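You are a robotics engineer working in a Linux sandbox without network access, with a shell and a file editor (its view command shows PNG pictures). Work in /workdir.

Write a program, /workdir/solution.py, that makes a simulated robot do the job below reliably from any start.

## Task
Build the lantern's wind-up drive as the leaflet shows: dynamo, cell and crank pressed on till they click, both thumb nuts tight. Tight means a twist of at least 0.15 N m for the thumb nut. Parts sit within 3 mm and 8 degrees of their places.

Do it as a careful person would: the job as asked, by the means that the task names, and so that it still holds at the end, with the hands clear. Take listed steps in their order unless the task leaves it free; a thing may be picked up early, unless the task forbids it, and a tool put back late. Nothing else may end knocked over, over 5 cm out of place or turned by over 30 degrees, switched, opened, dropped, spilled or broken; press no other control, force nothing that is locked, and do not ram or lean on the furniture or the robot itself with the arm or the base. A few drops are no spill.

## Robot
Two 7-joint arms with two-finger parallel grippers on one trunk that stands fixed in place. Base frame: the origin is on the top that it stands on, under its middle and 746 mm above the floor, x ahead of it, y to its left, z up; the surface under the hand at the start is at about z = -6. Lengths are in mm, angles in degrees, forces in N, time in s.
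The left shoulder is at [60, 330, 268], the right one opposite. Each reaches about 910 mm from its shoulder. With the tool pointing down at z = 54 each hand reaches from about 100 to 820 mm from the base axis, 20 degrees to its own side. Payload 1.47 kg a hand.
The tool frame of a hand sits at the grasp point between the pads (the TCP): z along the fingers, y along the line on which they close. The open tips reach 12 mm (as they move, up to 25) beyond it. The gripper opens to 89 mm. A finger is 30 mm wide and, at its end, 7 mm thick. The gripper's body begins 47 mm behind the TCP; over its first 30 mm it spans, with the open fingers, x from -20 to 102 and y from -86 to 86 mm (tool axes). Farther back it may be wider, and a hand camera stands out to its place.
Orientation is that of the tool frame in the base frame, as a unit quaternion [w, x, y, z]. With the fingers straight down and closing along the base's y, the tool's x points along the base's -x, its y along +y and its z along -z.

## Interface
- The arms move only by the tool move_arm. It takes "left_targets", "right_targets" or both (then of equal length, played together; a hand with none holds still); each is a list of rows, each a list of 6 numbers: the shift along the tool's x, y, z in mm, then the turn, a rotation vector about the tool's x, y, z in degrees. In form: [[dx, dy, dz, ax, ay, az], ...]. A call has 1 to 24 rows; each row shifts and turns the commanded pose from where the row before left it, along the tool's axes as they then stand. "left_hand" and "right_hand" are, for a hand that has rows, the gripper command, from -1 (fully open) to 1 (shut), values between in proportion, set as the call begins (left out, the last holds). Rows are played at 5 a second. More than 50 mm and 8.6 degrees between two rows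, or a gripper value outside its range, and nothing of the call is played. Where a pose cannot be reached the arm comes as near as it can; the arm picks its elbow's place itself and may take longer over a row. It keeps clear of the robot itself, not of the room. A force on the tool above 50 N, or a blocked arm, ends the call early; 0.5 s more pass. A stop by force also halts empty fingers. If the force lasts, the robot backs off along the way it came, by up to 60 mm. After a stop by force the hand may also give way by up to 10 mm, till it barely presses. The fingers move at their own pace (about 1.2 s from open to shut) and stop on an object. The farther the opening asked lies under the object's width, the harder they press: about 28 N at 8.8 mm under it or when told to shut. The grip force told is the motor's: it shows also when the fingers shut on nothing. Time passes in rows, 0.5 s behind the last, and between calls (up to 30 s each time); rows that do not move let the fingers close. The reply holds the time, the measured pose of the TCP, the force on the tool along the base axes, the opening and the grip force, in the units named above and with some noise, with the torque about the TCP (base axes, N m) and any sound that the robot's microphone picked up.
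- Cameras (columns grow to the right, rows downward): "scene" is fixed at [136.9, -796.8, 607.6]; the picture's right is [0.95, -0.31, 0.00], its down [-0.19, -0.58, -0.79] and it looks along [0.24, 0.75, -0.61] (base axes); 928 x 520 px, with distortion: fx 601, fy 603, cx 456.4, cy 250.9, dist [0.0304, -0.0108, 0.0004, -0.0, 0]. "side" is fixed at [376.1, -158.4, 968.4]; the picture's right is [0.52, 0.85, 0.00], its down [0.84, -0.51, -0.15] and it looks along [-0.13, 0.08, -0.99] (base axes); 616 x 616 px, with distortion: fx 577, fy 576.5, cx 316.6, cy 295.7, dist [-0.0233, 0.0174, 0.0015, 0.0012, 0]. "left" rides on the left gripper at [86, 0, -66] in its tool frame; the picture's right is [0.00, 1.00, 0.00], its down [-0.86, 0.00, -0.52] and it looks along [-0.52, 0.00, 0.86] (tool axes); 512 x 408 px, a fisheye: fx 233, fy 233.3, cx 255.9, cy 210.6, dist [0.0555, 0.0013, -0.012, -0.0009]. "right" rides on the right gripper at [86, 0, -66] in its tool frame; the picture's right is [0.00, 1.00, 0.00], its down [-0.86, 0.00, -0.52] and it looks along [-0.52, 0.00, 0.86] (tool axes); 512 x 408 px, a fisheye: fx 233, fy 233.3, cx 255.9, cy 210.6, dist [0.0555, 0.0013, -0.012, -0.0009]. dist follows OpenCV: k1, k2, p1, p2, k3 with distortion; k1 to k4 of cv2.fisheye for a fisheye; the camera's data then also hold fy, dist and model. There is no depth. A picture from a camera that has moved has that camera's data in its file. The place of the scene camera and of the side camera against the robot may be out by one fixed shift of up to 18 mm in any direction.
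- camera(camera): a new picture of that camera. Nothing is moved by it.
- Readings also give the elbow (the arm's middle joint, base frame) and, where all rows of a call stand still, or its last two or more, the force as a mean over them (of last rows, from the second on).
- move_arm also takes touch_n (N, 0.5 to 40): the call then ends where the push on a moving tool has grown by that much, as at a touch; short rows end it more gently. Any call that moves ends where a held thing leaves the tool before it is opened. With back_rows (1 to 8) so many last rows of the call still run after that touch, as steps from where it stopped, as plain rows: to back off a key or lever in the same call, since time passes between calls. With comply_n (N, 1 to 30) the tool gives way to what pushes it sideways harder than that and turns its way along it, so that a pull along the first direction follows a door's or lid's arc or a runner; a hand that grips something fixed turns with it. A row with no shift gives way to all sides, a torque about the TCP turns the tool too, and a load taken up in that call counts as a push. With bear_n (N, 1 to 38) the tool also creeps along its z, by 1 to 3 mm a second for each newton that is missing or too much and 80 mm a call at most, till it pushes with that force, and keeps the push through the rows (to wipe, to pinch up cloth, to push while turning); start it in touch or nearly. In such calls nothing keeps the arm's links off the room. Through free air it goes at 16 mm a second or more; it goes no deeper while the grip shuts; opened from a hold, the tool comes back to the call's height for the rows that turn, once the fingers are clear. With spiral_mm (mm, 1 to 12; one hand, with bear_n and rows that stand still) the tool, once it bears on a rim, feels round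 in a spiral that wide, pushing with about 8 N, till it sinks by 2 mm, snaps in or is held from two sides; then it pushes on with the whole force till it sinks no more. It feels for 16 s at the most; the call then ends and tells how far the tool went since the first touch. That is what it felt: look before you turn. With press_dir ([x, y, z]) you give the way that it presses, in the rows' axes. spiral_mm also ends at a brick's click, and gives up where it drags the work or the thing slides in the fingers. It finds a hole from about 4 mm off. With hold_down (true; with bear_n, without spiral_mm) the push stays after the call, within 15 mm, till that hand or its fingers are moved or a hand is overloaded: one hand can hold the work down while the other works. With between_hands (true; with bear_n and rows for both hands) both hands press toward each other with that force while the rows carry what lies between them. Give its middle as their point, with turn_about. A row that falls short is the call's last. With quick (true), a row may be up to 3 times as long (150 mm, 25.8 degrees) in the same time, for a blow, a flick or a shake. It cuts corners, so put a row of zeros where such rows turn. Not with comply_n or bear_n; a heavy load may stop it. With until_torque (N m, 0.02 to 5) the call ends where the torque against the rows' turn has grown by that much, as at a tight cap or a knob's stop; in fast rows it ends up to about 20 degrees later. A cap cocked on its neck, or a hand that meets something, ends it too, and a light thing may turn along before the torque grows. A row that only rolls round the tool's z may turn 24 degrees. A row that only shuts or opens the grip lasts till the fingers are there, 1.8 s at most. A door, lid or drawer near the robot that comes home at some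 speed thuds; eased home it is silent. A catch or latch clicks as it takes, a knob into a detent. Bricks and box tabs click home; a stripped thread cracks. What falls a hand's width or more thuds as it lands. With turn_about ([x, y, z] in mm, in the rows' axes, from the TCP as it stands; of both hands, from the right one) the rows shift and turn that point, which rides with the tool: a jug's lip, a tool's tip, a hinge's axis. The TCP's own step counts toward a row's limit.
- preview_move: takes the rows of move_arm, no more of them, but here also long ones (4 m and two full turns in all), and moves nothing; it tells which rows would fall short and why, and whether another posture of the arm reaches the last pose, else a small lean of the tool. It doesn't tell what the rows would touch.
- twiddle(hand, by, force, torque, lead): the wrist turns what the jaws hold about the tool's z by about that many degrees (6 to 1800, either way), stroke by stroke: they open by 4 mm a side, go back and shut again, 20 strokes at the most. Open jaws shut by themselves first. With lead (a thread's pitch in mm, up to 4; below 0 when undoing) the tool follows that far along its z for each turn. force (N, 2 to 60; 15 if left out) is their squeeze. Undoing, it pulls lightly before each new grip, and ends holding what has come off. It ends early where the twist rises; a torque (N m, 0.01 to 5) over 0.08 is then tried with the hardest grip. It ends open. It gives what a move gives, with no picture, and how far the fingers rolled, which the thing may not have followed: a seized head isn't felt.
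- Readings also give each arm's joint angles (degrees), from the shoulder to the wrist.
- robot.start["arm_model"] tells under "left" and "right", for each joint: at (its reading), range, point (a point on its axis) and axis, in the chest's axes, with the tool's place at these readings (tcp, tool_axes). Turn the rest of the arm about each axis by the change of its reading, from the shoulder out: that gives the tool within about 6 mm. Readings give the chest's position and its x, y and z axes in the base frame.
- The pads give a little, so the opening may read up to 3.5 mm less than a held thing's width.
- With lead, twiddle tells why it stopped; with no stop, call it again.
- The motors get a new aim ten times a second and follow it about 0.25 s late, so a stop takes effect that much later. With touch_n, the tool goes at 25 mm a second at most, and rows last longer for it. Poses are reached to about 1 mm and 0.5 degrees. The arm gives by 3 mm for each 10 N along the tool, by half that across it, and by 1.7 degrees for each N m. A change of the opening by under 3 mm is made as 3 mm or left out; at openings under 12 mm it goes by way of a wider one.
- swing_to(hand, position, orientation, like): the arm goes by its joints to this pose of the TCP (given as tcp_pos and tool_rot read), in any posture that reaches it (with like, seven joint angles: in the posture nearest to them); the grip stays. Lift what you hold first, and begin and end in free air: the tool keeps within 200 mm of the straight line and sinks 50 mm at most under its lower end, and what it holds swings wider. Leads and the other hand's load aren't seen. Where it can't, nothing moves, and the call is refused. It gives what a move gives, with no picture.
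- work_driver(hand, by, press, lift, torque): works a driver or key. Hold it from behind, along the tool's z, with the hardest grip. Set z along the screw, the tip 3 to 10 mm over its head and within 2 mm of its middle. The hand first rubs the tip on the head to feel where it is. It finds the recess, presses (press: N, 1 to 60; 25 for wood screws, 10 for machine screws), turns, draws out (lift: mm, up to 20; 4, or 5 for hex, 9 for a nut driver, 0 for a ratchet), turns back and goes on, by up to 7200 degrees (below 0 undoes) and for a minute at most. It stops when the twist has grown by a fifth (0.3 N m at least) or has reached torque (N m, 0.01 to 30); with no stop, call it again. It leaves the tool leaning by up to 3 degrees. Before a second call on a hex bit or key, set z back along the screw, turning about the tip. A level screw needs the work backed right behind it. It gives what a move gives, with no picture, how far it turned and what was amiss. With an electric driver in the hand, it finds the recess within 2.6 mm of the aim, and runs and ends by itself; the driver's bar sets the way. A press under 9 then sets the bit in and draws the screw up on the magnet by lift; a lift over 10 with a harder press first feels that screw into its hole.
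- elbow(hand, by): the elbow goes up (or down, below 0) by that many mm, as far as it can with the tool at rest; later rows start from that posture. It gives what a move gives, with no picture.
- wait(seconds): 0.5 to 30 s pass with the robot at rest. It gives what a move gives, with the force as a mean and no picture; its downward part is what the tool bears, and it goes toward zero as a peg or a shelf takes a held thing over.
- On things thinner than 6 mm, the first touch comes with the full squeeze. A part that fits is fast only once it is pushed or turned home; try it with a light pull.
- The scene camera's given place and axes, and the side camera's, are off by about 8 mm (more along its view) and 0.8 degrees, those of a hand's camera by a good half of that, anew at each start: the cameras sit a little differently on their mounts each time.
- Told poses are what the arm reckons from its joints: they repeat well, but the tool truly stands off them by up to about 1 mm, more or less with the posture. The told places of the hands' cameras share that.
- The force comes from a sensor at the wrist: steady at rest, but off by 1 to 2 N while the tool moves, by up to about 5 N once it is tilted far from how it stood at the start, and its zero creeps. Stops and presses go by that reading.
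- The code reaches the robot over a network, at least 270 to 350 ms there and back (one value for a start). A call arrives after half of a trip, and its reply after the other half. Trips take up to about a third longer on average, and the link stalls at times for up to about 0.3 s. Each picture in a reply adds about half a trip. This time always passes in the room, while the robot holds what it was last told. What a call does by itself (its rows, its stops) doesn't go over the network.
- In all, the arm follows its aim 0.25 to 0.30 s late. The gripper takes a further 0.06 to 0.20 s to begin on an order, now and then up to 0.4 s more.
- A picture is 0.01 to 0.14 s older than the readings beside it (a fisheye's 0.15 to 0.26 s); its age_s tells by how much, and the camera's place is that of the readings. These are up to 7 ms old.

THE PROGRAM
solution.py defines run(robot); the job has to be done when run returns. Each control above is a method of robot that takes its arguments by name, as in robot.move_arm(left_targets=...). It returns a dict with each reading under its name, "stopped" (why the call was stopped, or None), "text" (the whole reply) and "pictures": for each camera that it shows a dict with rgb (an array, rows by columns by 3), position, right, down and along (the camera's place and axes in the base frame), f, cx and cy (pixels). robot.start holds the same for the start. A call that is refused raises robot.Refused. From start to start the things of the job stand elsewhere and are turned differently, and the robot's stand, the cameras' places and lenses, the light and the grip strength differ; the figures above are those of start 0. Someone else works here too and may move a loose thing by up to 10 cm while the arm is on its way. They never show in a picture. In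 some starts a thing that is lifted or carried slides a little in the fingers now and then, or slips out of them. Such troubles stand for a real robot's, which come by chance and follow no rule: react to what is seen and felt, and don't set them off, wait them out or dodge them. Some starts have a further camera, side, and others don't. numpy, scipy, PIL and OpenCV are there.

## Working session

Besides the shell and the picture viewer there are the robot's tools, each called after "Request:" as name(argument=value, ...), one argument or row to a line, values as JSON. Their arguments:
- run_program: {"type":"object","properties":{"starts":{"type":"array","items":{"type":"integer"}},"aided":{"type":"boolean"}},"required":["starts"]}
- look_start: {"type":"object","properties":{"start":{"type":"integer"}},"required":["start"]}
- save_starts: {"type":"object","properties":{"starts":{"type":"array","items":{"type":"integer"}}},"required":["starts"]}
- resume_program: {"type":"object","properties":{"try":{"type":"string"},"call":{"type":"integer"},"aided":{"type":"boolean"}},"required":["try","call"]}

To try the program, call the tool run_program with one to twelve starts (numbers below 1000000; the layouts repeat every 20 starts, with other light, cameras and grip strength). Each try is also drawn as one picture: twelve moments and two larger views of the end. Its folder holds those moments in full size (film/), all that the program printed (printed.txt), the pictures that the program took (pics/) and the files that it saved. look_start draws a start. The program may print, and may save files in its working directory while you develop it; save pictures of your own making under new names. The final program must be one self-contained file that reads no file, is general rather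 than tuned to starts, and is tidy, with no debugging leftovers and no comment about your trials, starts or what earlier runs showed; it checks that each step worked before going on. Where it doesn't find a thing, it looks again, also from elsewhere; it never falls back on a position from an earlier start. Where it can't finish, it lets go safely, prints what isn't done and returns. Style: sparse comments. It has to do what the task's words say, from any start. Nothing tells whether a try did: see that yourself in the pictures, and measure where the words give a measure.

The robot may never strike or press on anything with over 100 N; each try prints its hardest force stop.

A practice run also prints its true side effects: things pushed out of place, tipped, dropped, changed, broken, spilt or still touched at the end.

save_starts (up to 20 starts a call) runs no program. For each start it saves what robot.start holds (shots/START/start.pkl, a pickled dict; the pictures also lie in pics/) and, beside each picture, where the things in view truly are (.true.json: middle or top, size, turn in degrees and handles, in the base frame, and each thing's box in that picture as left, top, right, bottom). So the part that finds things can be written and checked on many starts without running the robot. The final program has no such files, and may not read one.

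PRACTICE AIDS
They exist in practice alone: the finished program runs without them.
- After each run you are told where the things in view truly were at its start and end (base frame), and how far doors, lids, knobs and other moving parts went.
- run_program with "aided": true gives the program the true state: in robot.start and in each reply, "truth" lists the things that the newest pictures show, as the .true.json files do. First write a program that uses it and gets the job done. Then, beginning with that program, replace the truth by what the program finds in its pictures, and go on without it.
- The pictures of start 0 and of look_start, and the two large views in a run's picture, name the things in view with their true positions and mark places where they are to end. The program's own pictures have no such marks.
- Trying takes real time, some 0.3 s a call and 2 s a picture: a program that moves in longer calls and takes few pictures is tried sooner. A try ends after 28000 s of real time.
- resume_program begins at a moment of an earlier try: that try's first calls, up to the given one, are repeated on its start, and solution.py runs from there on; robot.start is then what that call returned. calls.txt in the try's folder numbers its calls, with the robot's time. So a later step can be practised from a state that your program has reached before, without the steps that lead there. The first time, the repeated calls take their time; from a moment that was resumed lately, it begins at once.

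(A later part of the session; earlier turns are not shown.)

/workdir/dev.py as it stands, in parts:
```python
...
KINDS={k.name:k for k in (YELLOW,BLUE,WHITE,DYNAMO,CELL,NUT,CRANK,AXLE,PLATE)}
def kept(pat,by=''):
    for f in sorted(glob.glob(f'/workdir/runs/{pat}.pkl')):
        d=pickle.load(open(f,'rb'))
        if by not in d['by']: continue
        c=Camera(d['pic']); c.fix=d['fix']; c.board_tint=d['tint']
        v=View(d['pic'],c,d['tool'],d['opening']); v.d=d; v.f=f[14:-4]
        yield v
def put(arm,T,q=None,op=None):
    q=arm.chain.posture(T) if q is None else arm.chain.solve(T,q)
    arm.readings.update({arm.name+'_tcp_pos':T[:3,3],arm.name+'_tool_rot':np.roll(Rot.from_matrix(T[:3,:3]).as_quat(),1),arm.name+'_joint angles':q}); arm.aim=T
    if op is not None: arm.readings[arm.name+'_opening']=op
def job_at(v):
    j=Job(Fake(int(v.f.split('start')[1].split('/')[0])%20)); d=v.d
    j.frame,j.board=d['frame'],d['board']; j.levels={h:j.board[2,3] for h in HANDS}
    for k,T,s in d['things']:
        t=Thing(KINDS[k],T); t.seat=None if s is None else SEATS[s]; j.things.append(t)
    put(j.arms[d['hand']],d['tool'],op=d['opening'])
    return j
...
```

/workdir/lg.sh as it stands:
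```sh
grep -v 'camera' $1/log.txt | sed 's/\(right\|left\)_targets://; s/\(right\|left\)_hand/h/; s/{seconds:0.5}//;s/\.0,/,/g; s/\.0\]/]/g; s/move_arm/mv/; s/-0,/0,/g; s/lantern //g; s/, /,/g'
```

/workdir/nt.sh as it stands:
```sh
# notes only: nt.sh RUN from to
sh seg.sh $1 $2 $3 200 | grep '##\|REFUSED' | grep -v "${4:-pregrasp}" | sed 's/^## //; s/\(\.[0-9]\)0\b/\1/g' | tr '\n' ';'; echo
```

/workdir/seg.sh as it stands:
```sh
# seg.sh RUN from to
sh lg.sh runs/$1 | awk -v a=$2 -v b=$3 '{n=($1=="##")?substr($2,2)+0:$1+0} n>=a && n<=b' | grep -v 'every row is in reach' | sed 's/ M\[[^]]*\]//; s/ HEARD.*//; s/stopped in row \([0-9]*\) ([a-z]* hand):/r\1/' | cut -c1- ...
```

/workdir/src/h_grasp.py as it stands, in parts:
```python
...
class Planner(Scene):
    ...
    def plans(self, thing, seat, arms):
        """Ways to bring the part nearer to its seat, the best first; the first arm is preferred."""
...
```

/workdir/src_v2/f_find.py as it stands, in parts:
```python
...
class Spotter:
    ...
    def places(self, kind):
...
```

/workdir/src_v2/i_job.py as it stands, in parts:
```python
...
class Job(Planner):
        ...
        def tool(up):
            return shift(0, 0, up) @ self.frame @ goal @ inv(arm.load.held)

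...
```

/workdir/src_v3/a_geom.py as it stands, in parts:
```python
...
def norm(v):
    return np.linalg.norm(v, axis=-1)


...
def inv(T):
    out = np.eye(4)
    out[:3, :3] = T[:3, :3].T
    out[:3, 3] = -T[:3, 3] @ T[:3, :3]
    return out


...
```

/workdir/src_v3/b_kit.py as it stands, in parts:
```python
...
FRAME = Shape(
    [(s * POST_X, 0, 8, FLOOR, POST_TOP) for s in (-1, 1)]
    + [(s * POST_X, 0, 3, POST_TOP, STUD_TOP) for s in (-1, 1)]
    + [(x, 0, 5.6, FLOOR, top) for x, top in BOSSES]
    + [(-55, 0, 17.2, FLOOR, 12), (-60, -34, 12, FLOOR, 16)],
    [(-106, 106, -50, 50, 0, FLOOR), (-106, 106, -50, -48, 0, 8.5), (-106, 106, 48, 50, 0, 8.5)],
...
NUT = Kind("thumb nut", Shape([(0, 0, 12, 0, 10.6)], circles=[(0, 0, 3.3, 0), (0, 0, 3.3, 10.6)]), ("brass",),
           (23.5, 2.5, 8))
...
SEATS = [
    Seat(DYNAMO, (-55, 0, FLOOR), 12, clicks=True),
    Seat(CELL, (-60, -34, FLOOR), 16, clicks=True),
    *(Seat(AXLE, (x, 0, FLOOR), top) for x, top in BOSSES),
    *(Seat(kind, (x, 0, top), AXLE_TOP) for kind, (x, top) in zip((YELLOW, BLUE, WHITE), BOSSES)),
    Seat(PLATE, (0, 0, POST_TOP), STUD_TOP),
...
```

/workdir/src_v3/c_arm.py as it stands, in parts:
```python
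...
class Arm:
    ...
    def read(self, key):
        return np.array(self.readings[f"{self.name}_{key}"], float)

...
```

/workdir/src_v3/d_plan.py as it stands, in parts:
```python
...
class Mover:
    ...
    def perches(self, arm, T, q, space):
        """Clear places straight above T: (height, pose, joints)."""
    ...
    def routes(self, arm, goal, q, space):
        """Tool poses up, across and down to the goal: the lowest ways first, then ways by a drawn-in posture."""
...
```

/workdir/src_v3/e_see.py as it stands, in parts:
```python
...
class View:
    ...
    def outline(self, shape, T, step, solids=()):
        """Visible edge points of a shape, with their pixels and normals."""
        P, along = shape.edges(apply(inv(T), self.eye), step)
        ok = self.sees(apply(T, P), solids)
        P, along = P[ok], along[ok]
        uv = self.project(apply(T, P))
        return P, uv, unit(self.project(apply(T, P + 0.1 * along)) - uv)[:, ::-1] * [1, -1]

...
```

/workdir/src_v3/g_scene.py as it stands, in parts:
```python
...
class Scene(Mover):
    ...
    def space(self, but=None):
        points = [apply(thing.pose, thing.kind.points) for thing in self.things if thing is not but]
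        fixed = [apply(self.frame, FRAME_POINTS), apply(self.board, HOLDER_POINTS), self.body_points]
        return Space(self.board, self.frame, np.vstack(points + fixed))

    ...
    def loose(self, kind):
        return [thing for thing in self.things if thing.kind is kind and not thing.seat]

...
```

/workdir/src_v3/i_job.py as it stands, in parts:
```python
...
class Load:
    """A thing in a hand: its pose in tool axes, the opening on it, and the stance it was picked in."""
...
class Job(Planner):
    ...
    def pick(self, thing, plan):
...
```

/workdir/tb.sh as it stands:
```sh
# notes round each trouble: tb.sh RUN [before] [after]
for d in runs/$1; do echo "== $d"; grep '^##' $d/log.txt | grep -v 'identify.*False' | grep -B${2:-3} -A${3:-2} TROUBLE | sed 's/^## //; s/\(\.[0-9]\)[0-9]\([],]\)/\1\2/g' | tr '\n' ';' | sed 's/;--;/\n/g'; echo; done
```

```bash
cd /workdir && sh seg.sh 012_start6 561 579 215 | tail -7; echo; sh seg.sh 012_start8 496 499 200; grep -c . /dev/null; grep "^497 " runs/012_start8/log.txt | cut -c1-400; echo; sh seg.sh 012_start9 313 320 200; sh nt.sh 012_start9 300 313;  sh nt.sh 012_start9 357 372
```

```text
568 l mv {[-427.5,99.2,-322.3,15.6,-27,-41.4]} t1323.0 p[536.7,216.8,202.7] F[-0.1,-0.3,-0.8] o25.3 g0.0 
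569 l mv {[-408,166.9,-94.6,6.3,-10.1,-55.1]} t1327.5 p[288.7,560.3,268.2] F[-0.4,0.3,-0.7] o25.3 g0.0 
570 l mv {[1.1,-0.7,-1.8,0.3,0,0.2]} t1328.5 p[290.1,559.7,270.9] F[-0.1,-0.2,-0.6] o25.3 g0.1 
572 r mv {[237.1,-113.2,189.8,0.1,2.5,-30.1]} t1332.7 p[322.6,-316.3,72.5] F[-0.3,-0.4,-0.7] o33.6 g0.0 
573 r mv {[1.4,1.3,-0.9,-0.2,0.1,0.3]} t1333.7 p[325,-315,73] F[-0.7,0,-0.7] o33.6 g0.1 
576 r mv {[55,28.5,-0.8,-2.2,2.5,-89.9]} t1338.4 p[320.5,-254.4,72.9] F[-0.8,0.1,-0.8] o33.6 g0.0 
578 l mv {[0,0,0,0,0,0],h:0.32} t1344.2 p[290,559.7,270.6] F[-0.3,-0.1,-0.6] o30.4 g0.1 

496 l mv {[0,0,0,0,0,0],h:1.0} t978.0 p[219.9,51.3,28.3] F[1.2,1.1,-0.5] o24.1 g28.5 
## @497 TROUBLE no free way for the left arm
498 l wait  t984.5 p[219.9,51.3,28.3] F[1.1,1.2,-0.5] o24.1 g27.5 
0
497 l camera {camera:left}  taken

313 l mv {touch_n:3.5,[-1.4,5.3,1,0.1,0.1,0]} t574.1 p[368.9,-37.5,106.6] F[0.4,-0.5,-0.3] o48.8 g27.6 
314 l mv {touch_n:3.5,[0.2,0.2,3.7,0.1,0.1,0]} t575.4 p[368.8,-37.5,102.4] F[0.4,-0.4,-0.1] o48.8 g28.1 
315 l mv {touch_n:3.5,[0.2,0.4,2,-0.3,-0.3,0.2]} t576.5 p[369.3,-37.3,101.6] F[0.5,-0.5,-0.2] o48.8 g27.7 
316 l mv {touch_n:3.5,[0.1,-0.2,6.6,0.1,0.1,0]} t578.7 p[369.1,-36.8,94.9] F[0.4,-0.4,-0.3] o48.8 g27.8 
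## @316 entry [-0.37,0.06,39.45] [-0.14,-0.09,0.00]
317 l mv {touch_n:5,[0,0,40.5,0,0,0]} t580.4 p[369.8,-37.8,90] F[0.7,-0.5,0.7] o48.8 g27.8 r4 TOUCH
## @317 down [0.80,0.60,34.55] [-0.39,-0.02,0.00]
318 l mv {bear_n:8,[0,0,0,0,0,0]} t582.4 p[370.6,-38.4,90] F[0.6,0.3,8.1] o48.8 g27.8 
319 l mv {[0,0,-3.2,0,0,0]} t583.5 p[370.3,-37.5,89.8] F[0.8,-1.1,2.4] o48.8 g27.9 
## @319 push [0.53,1.24,34.35] [-0.29,-0.26,-0.41]
320 l mv {touch_n:5,[0.2,-0.1,35.4,0,0,0]} t584.8 p[370,-37.7,89.8] F[0.7,-0.6,0.8] o48.8 g27.8 r2 TOUCH
## @320 down [0.66,0.82,34.35] [-0.22,-0.02,-0.48]
@304 plan yellow gear left True [0.0,1.6,0.0] lean 0.0 0.0 left 0.0;@312 frame 0.45 [1.37,4.1] -0.25;
@365 inspect yellow gear 0.89 [414.33,-44.39,18.63] 132.32 [-8.59,-1.43,-7.47] -1.53;@369 plan yellow gear left False [0.2,2.01,1.33] lean 10.0 60.39 left 61.93;
```

```bash
cd /workdir && cat > show.py <<'E'
# show.py out cols px pat... : kept views with the believed scene drawn in
exec(open('/workdir/dev.py').read())
def drawn(v,k=1.0,crop=(60,40,452,330)):
    im=cv2.resize((255*(v.img/255)**0.8).astype(np.uint8),None,fx=k,fy=k,interpolation=cv2.INTER_CUBIC); d=v.d
    so=[(FRAME,d['frame'])]+[(KINDS[n].shape,T) for n,T,s in d['things']]
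    for i,(sh,P) in enumerate(so):
        for q in v.outline(sh,P,3,so[:i]+so[i+1:])[1]:
            x,y=np.round((q+.5)*k-.5).astype(int); im[y,x]=(0,255,255)
    return im[int(crop[1]*k):int(crop[3]*k),int(crop[0]*k):int(crop[2]*k)]
if len(sys.argv)>2:
    c=int(sys.argv[1]); ims=[drawn(v,float(sys.argv[2])) for p in sys.argv[3:] for v in kept(p)]; ims+=[0*ims[0]]*(-len(ims)%c)
    cv2.imwrite('/tmp/a.png',np.vstack([np.hstack(ims[i:i+c]) for i in range(0,len(ims),c)])[...,::-1])
E
python3 show.py 3 1.25 012_start9/k0323 012_start9/k0330 012_start7/k0474 012_start6/k0664 012_start8/k0335 012_start9/k0388
```

```text
(no output)
```

View /tmp/a.png

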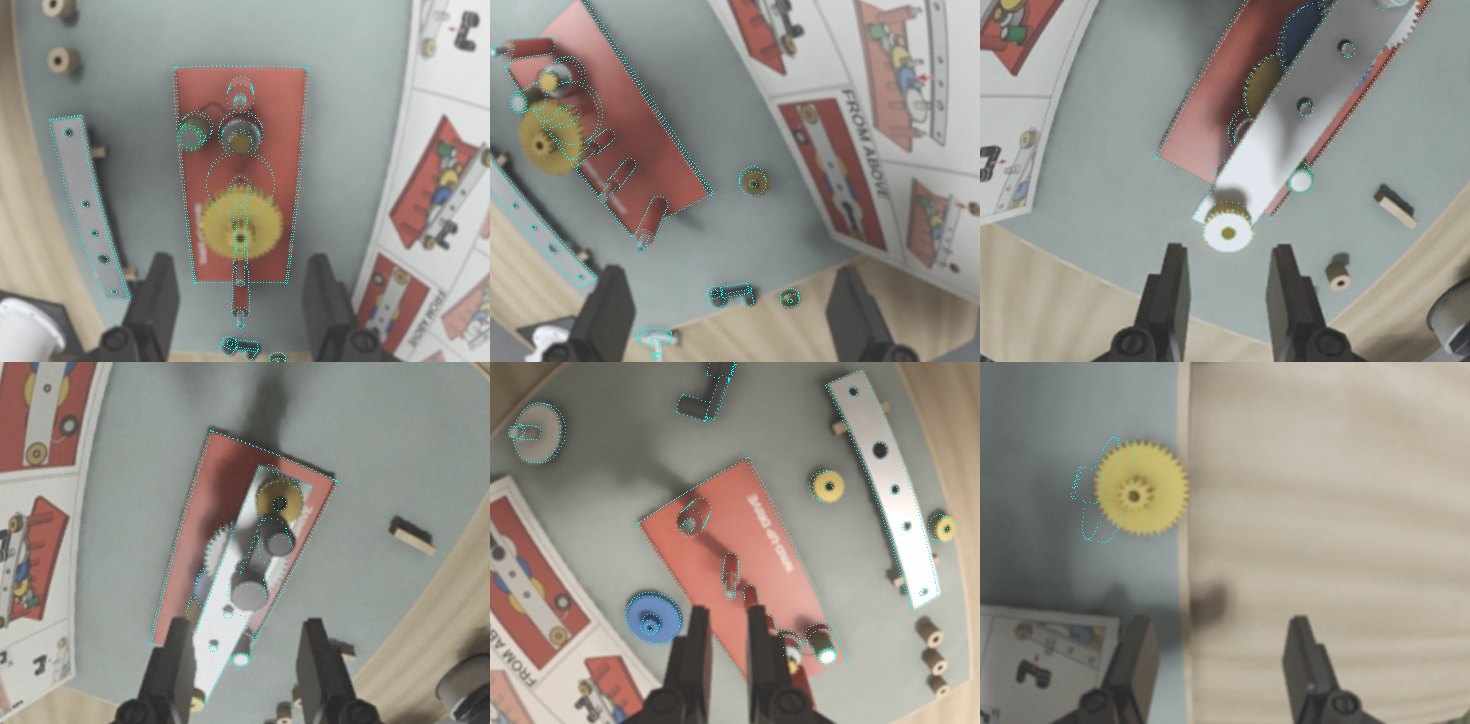

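```bash
cd /workdir && sh tb.sh "012_start1[12569]" 2 1 | cut -c1-420; cat > /tmp/s.py <<'E'
exec(open('dev.py').read())
v=next(kept('012_start8/k0493'))
j=job_at(v); arm=j.arms['left']; th=min(j.loose(NUT),key=lambda t:norm(t.centre-v.tool[:3,3])); seat=next(x for x in SEATS if not any(o.seat is x for o in j.things))
p=j.plans(th,seat,[arm])[0]
put(arm,p.pick.tool,p.pick.joints,p.grasp.width); arm.load=Load(th,inv(p.grasp.tool),p.grasp.width,None); sp=j.space(th)
print(len(p.places),[a[0] for a in j.perches(arm,arm.pose,arm.joints,sp)],[a[0] for a in j.perches(arm,p.places[0].hover,p.places[0].joints,sp)],next(j.routes(arm,p.places[0].hover,p.places[0].joints,sp),None) is not None)
E
python3 - < /tmp/s.py; sh seg.sh 012_start8 470 492 150 | grep "^[0-9]* r"; sh seg.sh 012_start8 498 512 150
```

```text
== runs/012_start11
@92 plan dynamo left True [0.0,0.1,1.8] lean 0.00 0.00 left 0.00;@92 pregrasp dynamo 156 0.07 [0.0,-0.0,-0.0];@92 TROUBLE the dynamo has moved;@100 frame 0.44 [-0.4,0.1] 0.85;@110 inspect dynamo -0.13 [255.3,114.2,13.8] 120.73 [-8.1,6.5,-4.1] -3.10;@110 TROUBLE the dynamo is not where it was;@117 frame 0.46 [0.7,-0.2] -0.11;
== runs/012_start12
@74 identify crank 0.49 [[165.6,-169.3,9.8],96.7];@86 inspect dynamo -0.05 [427.5,213.4,14.1] 16.70 [-0.1,-1.8,4.0] -0.64;@86 TROUBLE the dynamo is not where it was;@96 frame 0.41 [0.1,-0.5] -0.49
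@530 frame 0.41 [4.0,1.4] 0.18;@530 seated thumb nut [101,0.1] [-0.0,-0.0,1.2] 0.00;@530 TROUBLE the thumb nut does not sit in its place;@539 frame 0.53 [-3.2,-0.7] -0.14;
== runs/012_start15
@227 frame 0.52 [-1.3,0.4] 0.04;@227 seated cell [116,0.3] [0.0,-0.0,0.3] 150.00;@234 TROUBLE the right camera cannot get there;@243 frame 0.38 [0.4,0.2] 0.08
@477 plan thumb nut right True [0.0,0.2,1.4] lean 0.00 0.00 left 0.00;@477 pregrasp thumb nut 101 0.45 [-0.5,0.6,-0.0];@481 TROUBLE no free way for the right arm;@502 frame 0.45 [-0.1,1.7] -0.30
@521 plan thumb nut right True [0.0,0.2,1.4] lean 0.00 0.00 left 0.00;@521 pregrasp thumb nut 101 0.59 [0.3,-0.2,-0.0];@525 TROUBLE no free way for the right arm;@544 frame 0.46 [0.3,0.3] 0.10
@658 frame 0.39 [0.2,-0.1] -0.40;@658 seated thumb nut [62,0.5] [0.0,0.0,-0.6] 0.00;@658 TROUBLE a thumb nut is not tight;@666 frame 0.32 [1.3,0.4] 1.08;
== runs/012_start16
@246 frame 0.58 [0.0,0.1] -0.15;@246 seated cell [118,0.4] [-0.0,-0.0,1.8] 135.00;@246 TROUBLE the cell does not come upright;@255 frame 0.51 [0.1,-0.6] -0.09
@717 frame 0.49 [-0.0,2.0] 0.04;@717 seated crank [197,0.1] [0.0,-1.1,-0.6] 2.13;@717 TROUBLE the crank does not sit in its place;@725 frame 0.40 [1.0,-2.2] -0.09;
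== runs/012_start19
@88 plan dynamo left False [1.0,0.6,0.6] lean 45.00 32.64 left 12.36;@88 pregrasp dynamo 142 0.54 [-0.1,0.1,0.0];@92 TROUBLE no free way for the left arm;@114 frame 0.48 [0.1,-0.1] 0.09
@269 plan axle left True [0.0,0.0,0.0] lean 0.00 0.00 left 0.00;@269 pregrasp axle 70 0.64 [-0.0,0.0,-0.0];@273 TROUBLE no free way for the left arm;@293 frame 0.47 [-0.8,-0.3] 0.08
@389 seated axle [40,0.2] [-0.0,0.0,0.3] -60.00;@399 inspect yellow gear -0.56 [406.0,46.2,29.0] 108.78 [3.5,-9.1,10.6] -3.11;@399 TROUBLE the yellow gear is not where it was;@406 frame 0.41 [0.3,-0.1] 0.06;
23 [60, 80, 100, 120, 140, 160, 180, 200, 220, 240, 260] [20, 40, 60, 80, 100, 120, 140, 160, 180, 200, 220, 240, 260] True
470 r mv {touch_n:5,[0,0,12.3,0,0,0]} t931.0 p[399.5,14.3,97.2] F[0.2,0.9,0.7] o30.0 g27.8 r3 TOUCH
471 r mv {bear_n:8,[0,0,0,0,0,0]} t933.1 p[399.2,14.1,87.5] F[-1,-0.4,5] o30.0 g28.8 
472 r mv {[0,0,-2,0,0,0]} t934.1 p[398.8,13.7,87.5] F[1,1.9,0.6] o30.0 g28.0 
473 r mv {touch_n:5,[0,0,2.4,0,0,0]} t935.5 p[398.9,13.7,87.5] F[0.1,0.5,1] o30.0 g28.0 r1 TOUCH
474 r mv {[0,0,0,0,0,0],h:0.12} t937.0 p[398.9,13.7,87.4] F[0.1,0.4,0.7] o39.6 g0.0 
475 r mv {[0.2,-0.1,-50.5,0,0,0]} t938.8 p[398.7,13.2,137.3] F[0.5,0.7,0.3] o39.6 g0.0 
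478 r mv {[-259.4,138.6,-57.3,-0.8,-2.7,16.3]} t944.9 p[481.3,-263.1,202.3] F[0.1,0.7,0.2] o39.6 g0.0 
479 r mv {[-366,-8.3,-55.3,1.9,2,24.5]} t948.9 p[290,-559.7,271.8] F[0.2,0.8,0.5] o39.6 g0.0 
498 l wait  t984.5 p[219.9,51.3,28.3] F[1.1,1.2,-0.5] o24.1 g27.5 
500 l mv {[0.3,0.1,-162.1,0,0,0]} t988.5 p[219.5,52.2,190.7] F[1,1,-1] o24.1 g28.1 
501 l elbow {by:200} t990.1 p[220.1,51.4,189.7] F[0.7,1.1,-1.1] o24.1 g28.1 q[31,-30,27,149,15,60,93] left hand out of reach,approached as far as the 
503 l mv {[0.6,-0.5,142,0,0,-0]} t992.6 p[219.6,51.8,48.2] F[0.6,1,-1.3] o24.1 g27.9 
504 l mv {touch_n:4,[-0.2,0.6,11.9,0,0.1,0]} t994.1 p[219.5,50.9,36] F[0.9,0.9,-1] o24.1 g28.2 
505 l mv {touch_n:4,[0.6,0,7.7,-0.1,0.2,0]} t996.3 p[220.8,51.7,28.6] F[0.9,1.1,-0.7] o24.1 g27.8 
506 l mv {[0,0,0,0,0,0],h:0.16} t997.8 p[220.7,51.5,28.6] F[0.7,1.2,-0.4] o38.0 g0.1 
507 l mv {[0.1,0,-35.1,0,0,0]} t999.2 p[220.4,51.7,63.5] F[0.8,1.1,-0.8] o38.0 g0.0 
509 l mv {[0.8,0.1,-126.9,0,0,0]} t1002.6 p[220.9,52.2,190.2] F[1,0.6,-0.6] o38.0 g0.1 
510 l elbow {by:200} t1003.9 p[220.8,52.2,189.7] F[1,1,-0.3] o38.0 g0.1 q[40,-28,20,149,10,59,97] left hand out of reach,approached as far as the arm 
512 r elbow {by:200} t1005.6 p[290.3,-559.3,272] F[0.3,0.7,0.7] o39.6 g0.1 q[-23,-32,-18,137,-10,74,-80] right hand out of reach,approached as far as 
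```

```bash
cd /workdir && wc -l src/*.py && cat src/a_geom.py src/b_kit.py src/c_arm.py
```

```text
  233 src/a_geom.py
   89 src/b_kit.py
  181 src/c_arm.py
  233 src/d_plan.py
  237 src/e_see.py
  131 src/f_find.py
  278 src/g_scene.py
  195 src/h_grasp.py
  342 src/i_job.py
 1919 total
import contextlib
import functools
import itertools
import re

import cv2
import numpy as np
from scipy import ndimage
from scipy.spatial import cKDTree
from scipy.spatial.transform import Rotation as Rot

X, Y, Z = np.eye(3)
HANDS = ("left", "right")


# ---------------------------------------------------------------- geometry

def unit(v):
    v = np.asarray(v, float)
    return v / (np.linalg.norm(v, axis=-1, keepdims=True) + 1e-12)


def norm(v):
    return np.linalg.norm(v, axis=-1)


def wrap(deg):
    return (deg + 180.0) % 360.0 - 180.0


def ramp(v, low, high):
    return np.clip((v - low) / (high - low), 0, 1)


def shift(*v):
    T = np.eye(4)
    T[:3, 3] = v[0] if len(v) == 1 else v
    return T


def spin(vec):
    T = np.eye(4)
    T[:3, :3] = cv2.Rodrigues(np.radians(np.asarray(vec, float)))[0]
    return T


def turn(axis, deg):
    return spin(unit(axis) * deg)


def inv(T):
    out = np.eye(4)
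    out[:3, :3] = T[:3, :3].T
    out[:3, 3] = -T[:3, 3] @ T[:3, :3]
    return out


def apply(T, P):
    return np.asarray(P, float) @ T[:3, :3].T + T[:3, 3]


def about(point, T):
    return shift(point) @ T @ shift(-np.asarray(point))


def placed(T, point):
    out = T.copy()
    out[:3, 3] = point
    return out


def rotvec(T):
    return Rot.from_matrix(T[:3, :3]).as_rotvec(degrees=True)


def heading(v):
    return float(np.degrees(np.arctan2(v[1], v[0])))


def angle(a, b):
    return float(np.degrees(np.arccos(np.clip(unit(a) @ unit(b), -1, 1))))


def align(a, b):
    axis = np.cross(a, b)
    if norm(axis) < 1e-9:
        axis = np.cross(a, [0.6, 0.8, 0.1])
    return turn(axis, angle(a, b))


def blend(A, B, s):
    return placed(A @ spin(s * rotvec(inv(A) @ B)), A[:3, 3] * (1 - s) + B[:3, 3] * s)


def directions(n):
    z, a = np.linspace(1, -1, n), np.arange(n) * np.pi * (3 - np.sqrt(5))
    return np.stack([np.sqrt(1 - z * z) * np.cos(a), np.sqrt(1 - z * z) * np.sin(a), z], 1)


class Shape:
    """Upright cylinders (x, y, r, z0, z1), boxes (x0, x1, y0, y1, z0, z1) and drawn circles (x, y, r, z)."""

    def __init__(self, cyls=(), boxes=(), circles=()):
        self.cyls = np.array(cyls, float).reshape(-1, 5)
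        self.boxes = np.array(boxes, float).reshape(-1, 3, 2)
        self.circles = np.array(circles, float).reshape(-1, 4)

    def plus(self, other, x, y, z):
        return Shape([*self.cyls, *other.cyls + [x, y, 0, z, z]], [*self.boxes, *other.boxes + [[x], [y], [z]]],
                     [*self.circles, *other.circles + [x, y, 0, z]])

    def distances(self, P):
        out = []
        P = P[..., None, :]
        if len(self.cyls):
            x, y, r, z0, z1 = self.cyls.T
            a = np.hypot(P[..., 0] - x, P[..., 1] - y) - r
            b = np.maximum(z0 - P[..., 2], P[..., 2] - z1)
            out.append(np.hypot(np.maximum(a, 0), np.maximum(b, 0)) + np.minimum(np.maximum(a, b), 0))
        if len(self.boxes):
            d = np.maximum(self.boxes[:, :, 0] - P, P - self.boxes[:, :, 1])
            out.append(norm(np.maximum(d, 0)) + np.minimum(d.max(-1), 0))
        return np.concatenate(out, -1)

    def distance(self, P):
        return self.distances(P).min(-1)

    def hits(self, eye, rays, grow=0.0):
        """Ray parameter of the first hit; inf for a miss."""
        d = np.where(np.abs(rays) < 1e-9, 1e-9, rays)[:, None, :]
        near, far = [], []
        if len(self.cyls):
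            x, y, r, z0, z1 = self.cyls.T
            ox, oy = eye[0] - x, eye[1] - y
            a = d[..., 0] ** 2 + d[..., 1] ** 2
            b = d[..., 0] * ox + d[..., 1] * oy
            disc = b * b - a * (ox * ox + oy * oy - (r + grow) ** 2)
            root = np.sqrt(np.maximum(disc, 0))
            t0, t1 = (z0 - grow - eye[2]) / d[..., 2], (z1 + grow - eye[2]) / d[..., 2]
            near.append(np.maximum((-b - root) / a, np.minimum(t0, t1)))
            far.append(np.where(disc > 0, np.minimum((root - b) / a, np.maximum(t0, t1)), -1))
        if len(self.boxes):
            t0, t1 = (self.boxes[:, :, 0] - grow - eye) / d, (self.boxes[:, :, 1] + grow - eye) / d
            near.append(np.minimum(t0, t1).max(-1))
            far.append(np.maximum(t0, t1).min(-1))
        near, far = np.hstack(near), np.hstack(far)
        return np.where((far > near) & (far > 0), near, np.inf).min(1)

    def edges(self, eye, step):
        """Points and tangents of the edges and outlines seen from eye."""
        pts, tan = [], []

        def line(a, b):
            n = max(2, int(norm(b - a) / step))
            pts.append(a + (b - a) * ((np.arange(n) + 0.5) / n)[:, None])
            tan.append(np.tile(unit(b - a), (n, 1)))

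        rims = [(x, y, r, z) for x, y, r, z0, z1 in self.cyls for z in (z0, z1)]
        for x, y, r, z in rims + list(self.circles):
            a = np.linspace(0, 2 * np.pi, max(10, int(2 * np.pi * r / step)), endpoint=False)
            pts.append(np.stack([x + r * np.cos(a), y + r * np.sin(a), z + 0 * a], 1))
            tan.append(np.stack([-np.sin(a), np.cos(a), 0 * a], 1))
        for x, y, r, z0, z1 in self.cyls:
            far = np.hypot(eye[0] - x, eye[1] - y)
            for side in (-1, 1) if far > 1.5 * r else ():
                a = np.arctan2(eye[1] - y, eye[0] - x) + side * np.arccos(r / far)
                foot = np.array([x + r * np.cos(a), y + r * np.sin(a), z0])
                line(foot, foot + Z * (z1 - z0))
        for box in self.boxes:
            corners = np.array(list(itertools.product(*box)))
            for i, bit in itertools.product(range(8), (1, 2, 4)):
                if not i & bit:
                    line(corners[i], corners[i | bit])
        pts, tan = np.vstack(pts), np.vstack(tan)
        seen = self.hits(eye, pts - eye, -0.05) > 1
        return pts[seen], tan[seen]

    def surface(self, step):
        def span(a, b):
            return np.linspace(a, b, max(2, int(np.ceil((b - a) / step)) + 1))

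        def ring(r):
            a = np.linspace(0, 2 * np.pi, max(6, int(2 * np.pi * r / step)) if r else 1, endpoint=False)
            return np.stack([r * np.cos(a), r * np.sin(a), 0 * a], 1)

        pts = []
        for x, y, r, z0, z1 in self.cyls:
            pts += [ring(r) + [x, y, z] for z in span(z0, z1)]
            pts += [ring(inner) + [x, y, z] for inner in span(0, r)[:-1] for z in (z0, z1)]
        for box, axis, side in itertools.product(self.boxes, range(3), (0, 1)):
            grid = [box[i, side:side + 1] if i == axis else span(*box[i]) for i in range(3)]
            pts.append(np.stack(np.meshgrid(*grid), -1).reshape(-1, 3))
        pts = np.vstack(pts)
        return pts[self.distance(pts) > -0.1]


# ---------------------------------------------------------------- pictures

def sample(img, uv):
    flat = np.ascontiguousarray(uv, np.float32).reshape(-1, 2)
    rows = np.pad(flat, ((0, -len(flat) % 256 + 256), (0, 0))).reshape(-1, 256, 2)
    out = cv2.remap(img, rows, None, cv2.INTER_LINEAR)
    return out.reshape((-1,) + img.shape[2:])[:len(flat)].reshape(uv.shape[:-1] + img.shape[2:])


class Lens:
    def __init__(self, pic):
        self.f = np.array([pic["f"], pic["fy"]])
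        self.c = np.array([pic["cx"], pic["cy"]])
        self.k = np.array(pic["dist"])
        self.size = pic["rgb"].shape[:2]

    def bend(self, t):
        t2, k = t * t, self.k
        return 1 + t2 * (k[0] + t2 * (k[1] + t2 * (k[2] + t2 * k[3])))

    def project(self, P):
        r = np.hypot(P[..., 0], P[..., 1]) + 1e-9
        t = np.minimum(np.arctan2(r, P[..., 2]), 1.5)
        return P[..., :2] * (t * self.bend(t) / r)[..., None] * self.f + self.c

    def rays(self, uv):
        xy = (np.asarray(uv, float) - self.c) / self.f
        t = r = np.clip(norm(xy), 1e-9, 1.4)
        for _ in range(6):
            t = r / self.bend(t)
        return np.concatenate([unit(xy) * np.sin(t)[..., None], np.cos(t)[..., None]], -1)


def told_pose(pic):
    T = shift(pic["position"])
    T[:3, :3] = Rot.from_matrix(np.stack([pic["right"], pic["down"], pic["along"]], 1)).as_matrix()
    return T


# ---------------------------------------------------------------- the kit
# Frame axes: x along the gear train towards the crank, y towards the leaflet, z up from the board.

FLOOR, POST_TOP, STUD_TOP, POST_X = 6.0, 61.5, 76.0, 90.0
BOSSES = ((-22.5, 29.0), (10.0, 39.0), (42.5, 49.0))
FRAME = Shape(
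    [(s * POST_X, 0, 8, FLOOR, POST_TOP) for s in (-1, 1)]
    + [(s * POST_X, 0, 3, POST_TOP, STUD_TOP) for s in (-1, 1)]
    + [(x, 0, 5.6, FLOOR, top) for x, top in BOSSES]
    + [(-55, 0, 17.2, FLOOR, 12), (-60, -34, 12, FLOOR, 16)],
    [(-106, 106, -50, 50, 0, FLOOR), (-106, 106, -50, -48, 0, 8.5), (-106, 106, 48, 50, 0, 8.5)],
    [(x, 0, 3.2, top) for x, top in BOSSES] + [(-55, 0, 14.8, 12), (-60, -34, 9.6, 16)])
FRAME_FLOOR = Shape(boxes=FRAME.boxes[:1])
BOARD_DEPTH = 9.0
BOARD = Shape(boxes=[(-260, 260, -200, 330, -BOARD_DEPTH, 0)])
BUSHES = [(x, -140.0) for x in (-125, -170, -215)]
HOLDERS = Shape([(x, y, 10, 0, 20) for x, y in BUSHES], [(x - 4, x + 4, -165, -115, 0, 12) for x in (-45, 95)],
                [(x, y, 4, 20) for x, y in BUSHES])
LEAFLET = Shape(boxes=[(-212, 212, 0, 8, 0, 303)])
LEAFLET_PLACE = shift(0, 132, 0) @ turn(X, -28)


class Kind:
    """A sort of part. The hold is its width, the height of the finger tips on it, and that of a slanted grip."""

    def __init__(self, name, shape, paints, hold, rough=0.0):
        self.name, self.shape, self.paints, self.rough = name, shape, paints, rough
        self.width, self.tips, self.waist = hold
        self.colour = max(paints, key=lambda paint: paint != "steel")
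        self.points = shape.surface(3.0)
        self.height = self.points[:, 2].max()
        self.crown = self.points[norm(self.points[:, :2]) < 4, 2].max()
        self.middle = np.round(self.points.min(0) + self.points.max(0)) / 2
        self.radius = norm(self.points - self.middle).max()
        self.round = not len(shape.boxes)
        self.area = np.mean([len(P) * area for P, _, area in map(self.faces, 400 * directions(12))])
        self.attitudes = [align(Z, way) for way in directions(140)] if self.round else [
            turn(Z, yaw) @ turn(Y, pitch) @ turn(X, roll)
            for yaw, pitch, roll in itertools.product(range(0, 360, 18), (-16, 0, 16), range(0, 360, 30))]

    def faces(self, eye):
        """Evenly spaced points as seen from eye, the piece each lies on, and the area each stands for."""
        steps = np.linspace(-self.radius, self.radius, 17)
        grid = np.stack(np.meshgrid(steps, steps, [0.0]), -1).reshape(-1, 3)
        rays = apply(align(Z, self.middle - eye), grid) + self.middle - eye
        far = self.shape.hits(eye, rays)
        P = eye + rays[np.isfinite(far)] * far[np.isfinite(far), None]
        return P, self.shape.distances(P).argmin(1), (steps[1] - steps[0]) ** 2


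WHEEL = (0, 0, 25, 0, 8)
GEAR = Shape([WHEEL, (0, 0, 7.6, 8, 19)], circles=[(0, 0, 3, 0), (0, 0, 3, 19)])
YELLOW = Kind("yellow gear", GEAR, ("yellow",) * 2, (49, 1.8, 4), 0.9)
BLUE = Kind("blue gear", GEAR, ("blue",) * 2, (49, 1.8, 4), 0.9)
WHITE = Kind("white gear", Shape([WHEEL, (0, 0, 5.5, 8, 30), (0, 0, 4, 30, 38)]), ("white",) * 3, (49, 1.8, 4), 0.9)
DYNAMO = Kind("dynamo", Shape([(0, 0, 13.8, 0, 20), (0, 0, 8, 23.5, 32)]), ("steel", "brass"), (28, 11, 16))
CELL = Kind("cell", Shape([(0, 0, 9, 0, 33.6), (0, 0, 7, 33.6, 34)]), ("green", "steel"), (18, 21, 26))
NUT = Kind("thumb nut", Shape([(0, 0, 12, 0, 10.6)], circles=[(0, 0, 3.3, 0), (0, 0, 3.3, 10.6)]), ("brass",),
           (23.5, 2.5, 8))
CRANK = Kind("crank", Shape([(0, 0, 10, 0, 15.5), (36, 0, 7, 6, 27.5)], [(8, 39.5, -6, 6, 0, 6)], [(0, 0, 4, 0)]),
             ("black",) * 3, (20, 3, 13))
AXLE = Kind("axle", Shape([(0, 0, 3, 0, 65.6)]), ("steel",), (6, 46, 48))
PLATE_HOLES = ((-POST_X, 3.5), (BOSSES[0][0], 3.5), (BOSSES[1][0], 3.5), (BOSSES[2][0], 6.5), (POST_X, 3.5))
PLATE = Kind("top plate", Shape(boxes=[(-102.3, 102.3, -15, 15, 0, 5)],
                                circles=[(x, 0, r, z) for x, r in PLATE_HOLES for z in (0, 5)]), ("steel",), (30, -1, 2.5))
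COVERED_FRAME = FRAME.plus(PLATE.shape, 0, 0, POST_TOP)
STOCK = [(AXLE, (x, y, 0)) for x, y in BUSHES] + [(PLATE, (25, -140, 12))]
STOCKED_HOLDERS = functools.reduce(lambda whole, item: whole.plus(item[0].shape, *item[1]), STOCK, HOLDERS)


class Seat:
    """Where a part belongs on the frame, and the height at which it starts to slide on."""

    def __init__(self, kind, place, entry, clicks=False):
        self.kind, self.pose, self.depth, self.clicks = kind, shift(*place), entry - place[2], clicks


AXLE_TOP, SHAFT_TOP, PLATE_TOP = FLOOR + 66, BOSSES[2][1] + 38, POST_TOP + 5
SEATS = [
    Seat(DYNAMO, (-55, 0, FLOOR), 12, clicks=True),
    Seat(CELL, (-60, -34, FLOOR), 16, clicks=True),
    *(Seat(AXLE, (x, 0, FLOOR), top) for x, top in BOSSES),
    *(Seat(kind, (x, 0, top), AXLE_TOP) for kind, (x, top) in zip((YELLOW, BLUE, WHITE), BOSSES)),
    Seat(PLATE, (0, 0, POST_TOP), STUD_TOP),
    *(Seat(NUT, (x, 0, PLATE_TOP), STUD_TOP) for x in (-POST_X, POST_X)),
    Seat(CRANK, (BOSSES[2][0], 0, SHAFT_TOP - 6), SHAFT_TOP, clicks=True),
]


# ---------------------------------------------------------------- arms

DOWN = turn(Y, 180)
FULL_OPEN = 88.8
STILL = [0.0] * 6
WRIST = (0, 0, -247)


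class Trouble(Exception):
    pass


class NoWay(Trouble):
    """A move was found impossible before it began."""


class Unseen(Trouble):
    """A thing does not show clearly where it should be."""


def tip_reach(opening):
    """How far the finger tips stand beyond the TCP."""
    return np.sqrt(55.0 ** 2 - (opening / 2 - 9) ** 2) - 29.9


class Chain:
    def __init__(self, model, chest):
        self.at = np.array(model["at"])
        self.low, self.high = np.array(model["range"]).T
        self.points = apply(chest, model["point"])
        self.axes = unit(model["axis"]) @ chest[:3, :3].T
        tool = shift(model["tcp"])
        tool[:3, :3] = Rot.from_matrix(np.transpose(model["tool_axes"])).as_matrix()
        self.tool = chest @ tool

    def forward(self, q):
        turns = Rot.from_rotvec(self.axes * np.radians(q - self.at)[:, None]).as_matrix()
        T, points, axes = np.eye(4), np.zeros((7, 3)), np.zeros((7, 3))
        for i in range(7):
            points[i], axes[i] = T[:3, :3] @ self.points[i] + T[:3, 3], T[:3, :3] @ self.axes[i]
            T[:3, :3] = T[:3, :3] @ turns[i]
            T[:3, 3] = points[i] - T[:3, :3] @ self.points[i]
        return T @ self.tool, points, axes

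    def solve(self, T, seed):
        """Joint angles for T that keep the seed's upper-arm roll, or None."""
        q = np.array(seed, float)
        for _ in range(25):
            now, points, axes = self.forward(q)
            err = np.r_[(T[:3, 3] - now[:3, 3]) / 300, np.radians(rotvec(T @ inv(now)))]
            if np.abs(err).max() < 2e-4:
                return q
            J = np.hstack([np.cross(axes, now[:3, 3] - points) / 300, axes]).T
            J[:, 2] = 0
            dq = np.degrees(J.T @ np.linalg.solve(J @ J.T + 1e-3 * np.eye(6), err))
            q += dq * min(1, 35 / np.abs(dq[:6]).max())
        return None

    def margin(self, q):
        return np.minimum(q - self.low, self.high - q)

    def posture(self, T):
        """Joint angles for T with the elbow up, or None."""
        way = heading(apply(T, WRIST) - self.points[0]) * np.sign(self.axes[0, 2])
        q = np.array([way, 0, 0, 125, 0, 60, 0], float)
        q[6] = heading((inv(self.forward(q)[0]) @ T)[:3, 0]) * np.sign(self.axes[6] @ self.tool[:3, 2])
        q = self.solve(T, q)
        return None if q is None else np.where([1, 0, 0, 0, 1, 0, 1], wrap(q), q)


def thinned(start, poses, mm, degrees):
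    """Leave out the poses that lie on the way between two near ones."""
    kept = [start]
    for T, after in zip(poses, poses[1:]):
        a, b = inv(kept[-1]) @ T, inv(kept[-1]) @ after
        detour = norm(a[:3, 3]) + norm(b[:3, 3] - a[:3, 3]) - norm(b[:3, 3])
        if detour > mm / 60 or norm(b[:3, 3]) > mm or norm(rotvec(b)) > degrees:
            kept.append(T)
    return kept[1:] + poses[-1:]


def rows_between(A, B, step):
    way, twist = B[:3, 3] - A[:3, 3], rotvec(inv(A) @ B)
    n = int(np.ceil(max(norm(way) / step, norm(twist) / 8) - 1e-4))
    return [np.r_[way @ (A @ spin(twist * i / n))[:3, :3], twist] / n for i in range(n)]


class Arm:
    def __init__(self, robot, name, readings, sounds):
        self.robot, self.name, self.readings, self.sounds = robot, name, readings, sounds
        chest = shift(readings["chest position"])
        chest[:3, :3] = np.transpose(readings["chest axes"])
        self.chain = Chain(readings["arm_model"][name], chest)
        self.shoulder = self.chain.points[0]
        self.aim = self.pose
        self.load = None

    def read(self, key):
        return np.array(self.readings[f"{self.name}_{key}"], float)

    @property
    def pose(self):
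        T = shift(self.read("tcp_pos"))
        T[:3, :3] = Rot.from_quat(np.roll(self.read("tool_rot"), -1)).as_matrix()
        return T

    @property
    def joints(self):
        return self.read("joint angles")

    @property
    def opening(self):
        return float(self.read("opening"))

    def call(self, control, **args):
        try:
            reply = getattr(self.robot, control)(**args)
        except self.robot.Refused as why:
            raise Trouble(f"{control} was refused: {why}")
        self.readings.update(reply)
        for line in re.findall("^heard:(.*)", reply["text"], re.M):
            self.sounds += re.findall("[a-z]+", line)
        if self.load and self.opening < 0.6 * self.load.width:
            raise Trouble(f"the {self.load.thing.kind.name} slipped out")
        return reply

    def play(self, rows, opening=None, control="move_arm", **options):
        options[self.name + "_targets"] = [[float(v) for v in row] for row in rows]
        if opening is not None:
            options[self.name + "_hand"] = float(np.clip(1 - 2 * opening / FULL_OPEN, -1, 1))
        return self.call(control, **options)

    def grip(self, opening):
        self.play([STILL], opening)

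    def rest(self):
        self.call("wait", seconds=0.5)

    def is_at(self, T, mm=3.0):
        return norm(self.pose[:3, 3] - T[:3, 3]) < mm and norm(rotvec(inv(self.pose) @ T)) < 2

    def can_follow(self, poses):
        poses = [self.aim] + thinned(self.aim, poses, 90, 25)
        steps = [inv(A) @ B for A, B in zip(poses, poses[1:25])]
        return "short" not in self.play([np.r_[T[:3, 3], rotvec(T)] for T in steps], control="preview_move")["text"]

    def follow(self, poses, step=35.0, **options):
        """Play rows through the poses. Returns why it stopped, or None."""
        poses, stopped = [self.aim] + thinned(self.aim, poses, step, 8), None
        rows = [row for A, B in zip(poses, poses[1:]) for row in rows_between(A, B, step)]
        for batch in np.array_split(rows, -(-len(rows) // 24)) if rows else ():
            stopped = self.play(batch, **options)["stopped"]
            if stopped or "out of reach" in self.readings["text"]:
                break
        self.aim = poses[-1].copy() if self.is_at(poses[-1], 2.0) and not stopped else self.pose
        return stopped

    def reach(self, poses):
        stopped = self.follow(poses)
        if not stopped and not self.is_at(poses[-1], 2.0) and self.is_at(poses[-1], 15.0):
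            stopped = self.follow(poses[-1:])
        if stopped or not self.is_at(poses[-1]):
            raise Trouble(stopped or f"the {self.name} arm fell short")

    def steer(self, T, step=5.0, **options):
        """Go by the measured pose, which takes up what the joints lag."""
        self.aim = self.pose
        return self.follow([T], step, **options)

    def rise(self, mm, step=12.0, **options):
        return self.follow([shift(0, 0, mm) @ self.aim], step, **options)

    def push(self, force):
        """Bear straight down for a moment, then ease off; returns the force that was felt."""
        self.play([STILL] * 6, bear_n=force, press_dir=(-self.pose[2, :3]).tolist())
        self.aim, felt = self.pose, self.read("ft_force")
        self.rise(0.4 * max(felt[2], 0))
        self.aim = self.pose
        return felt
```

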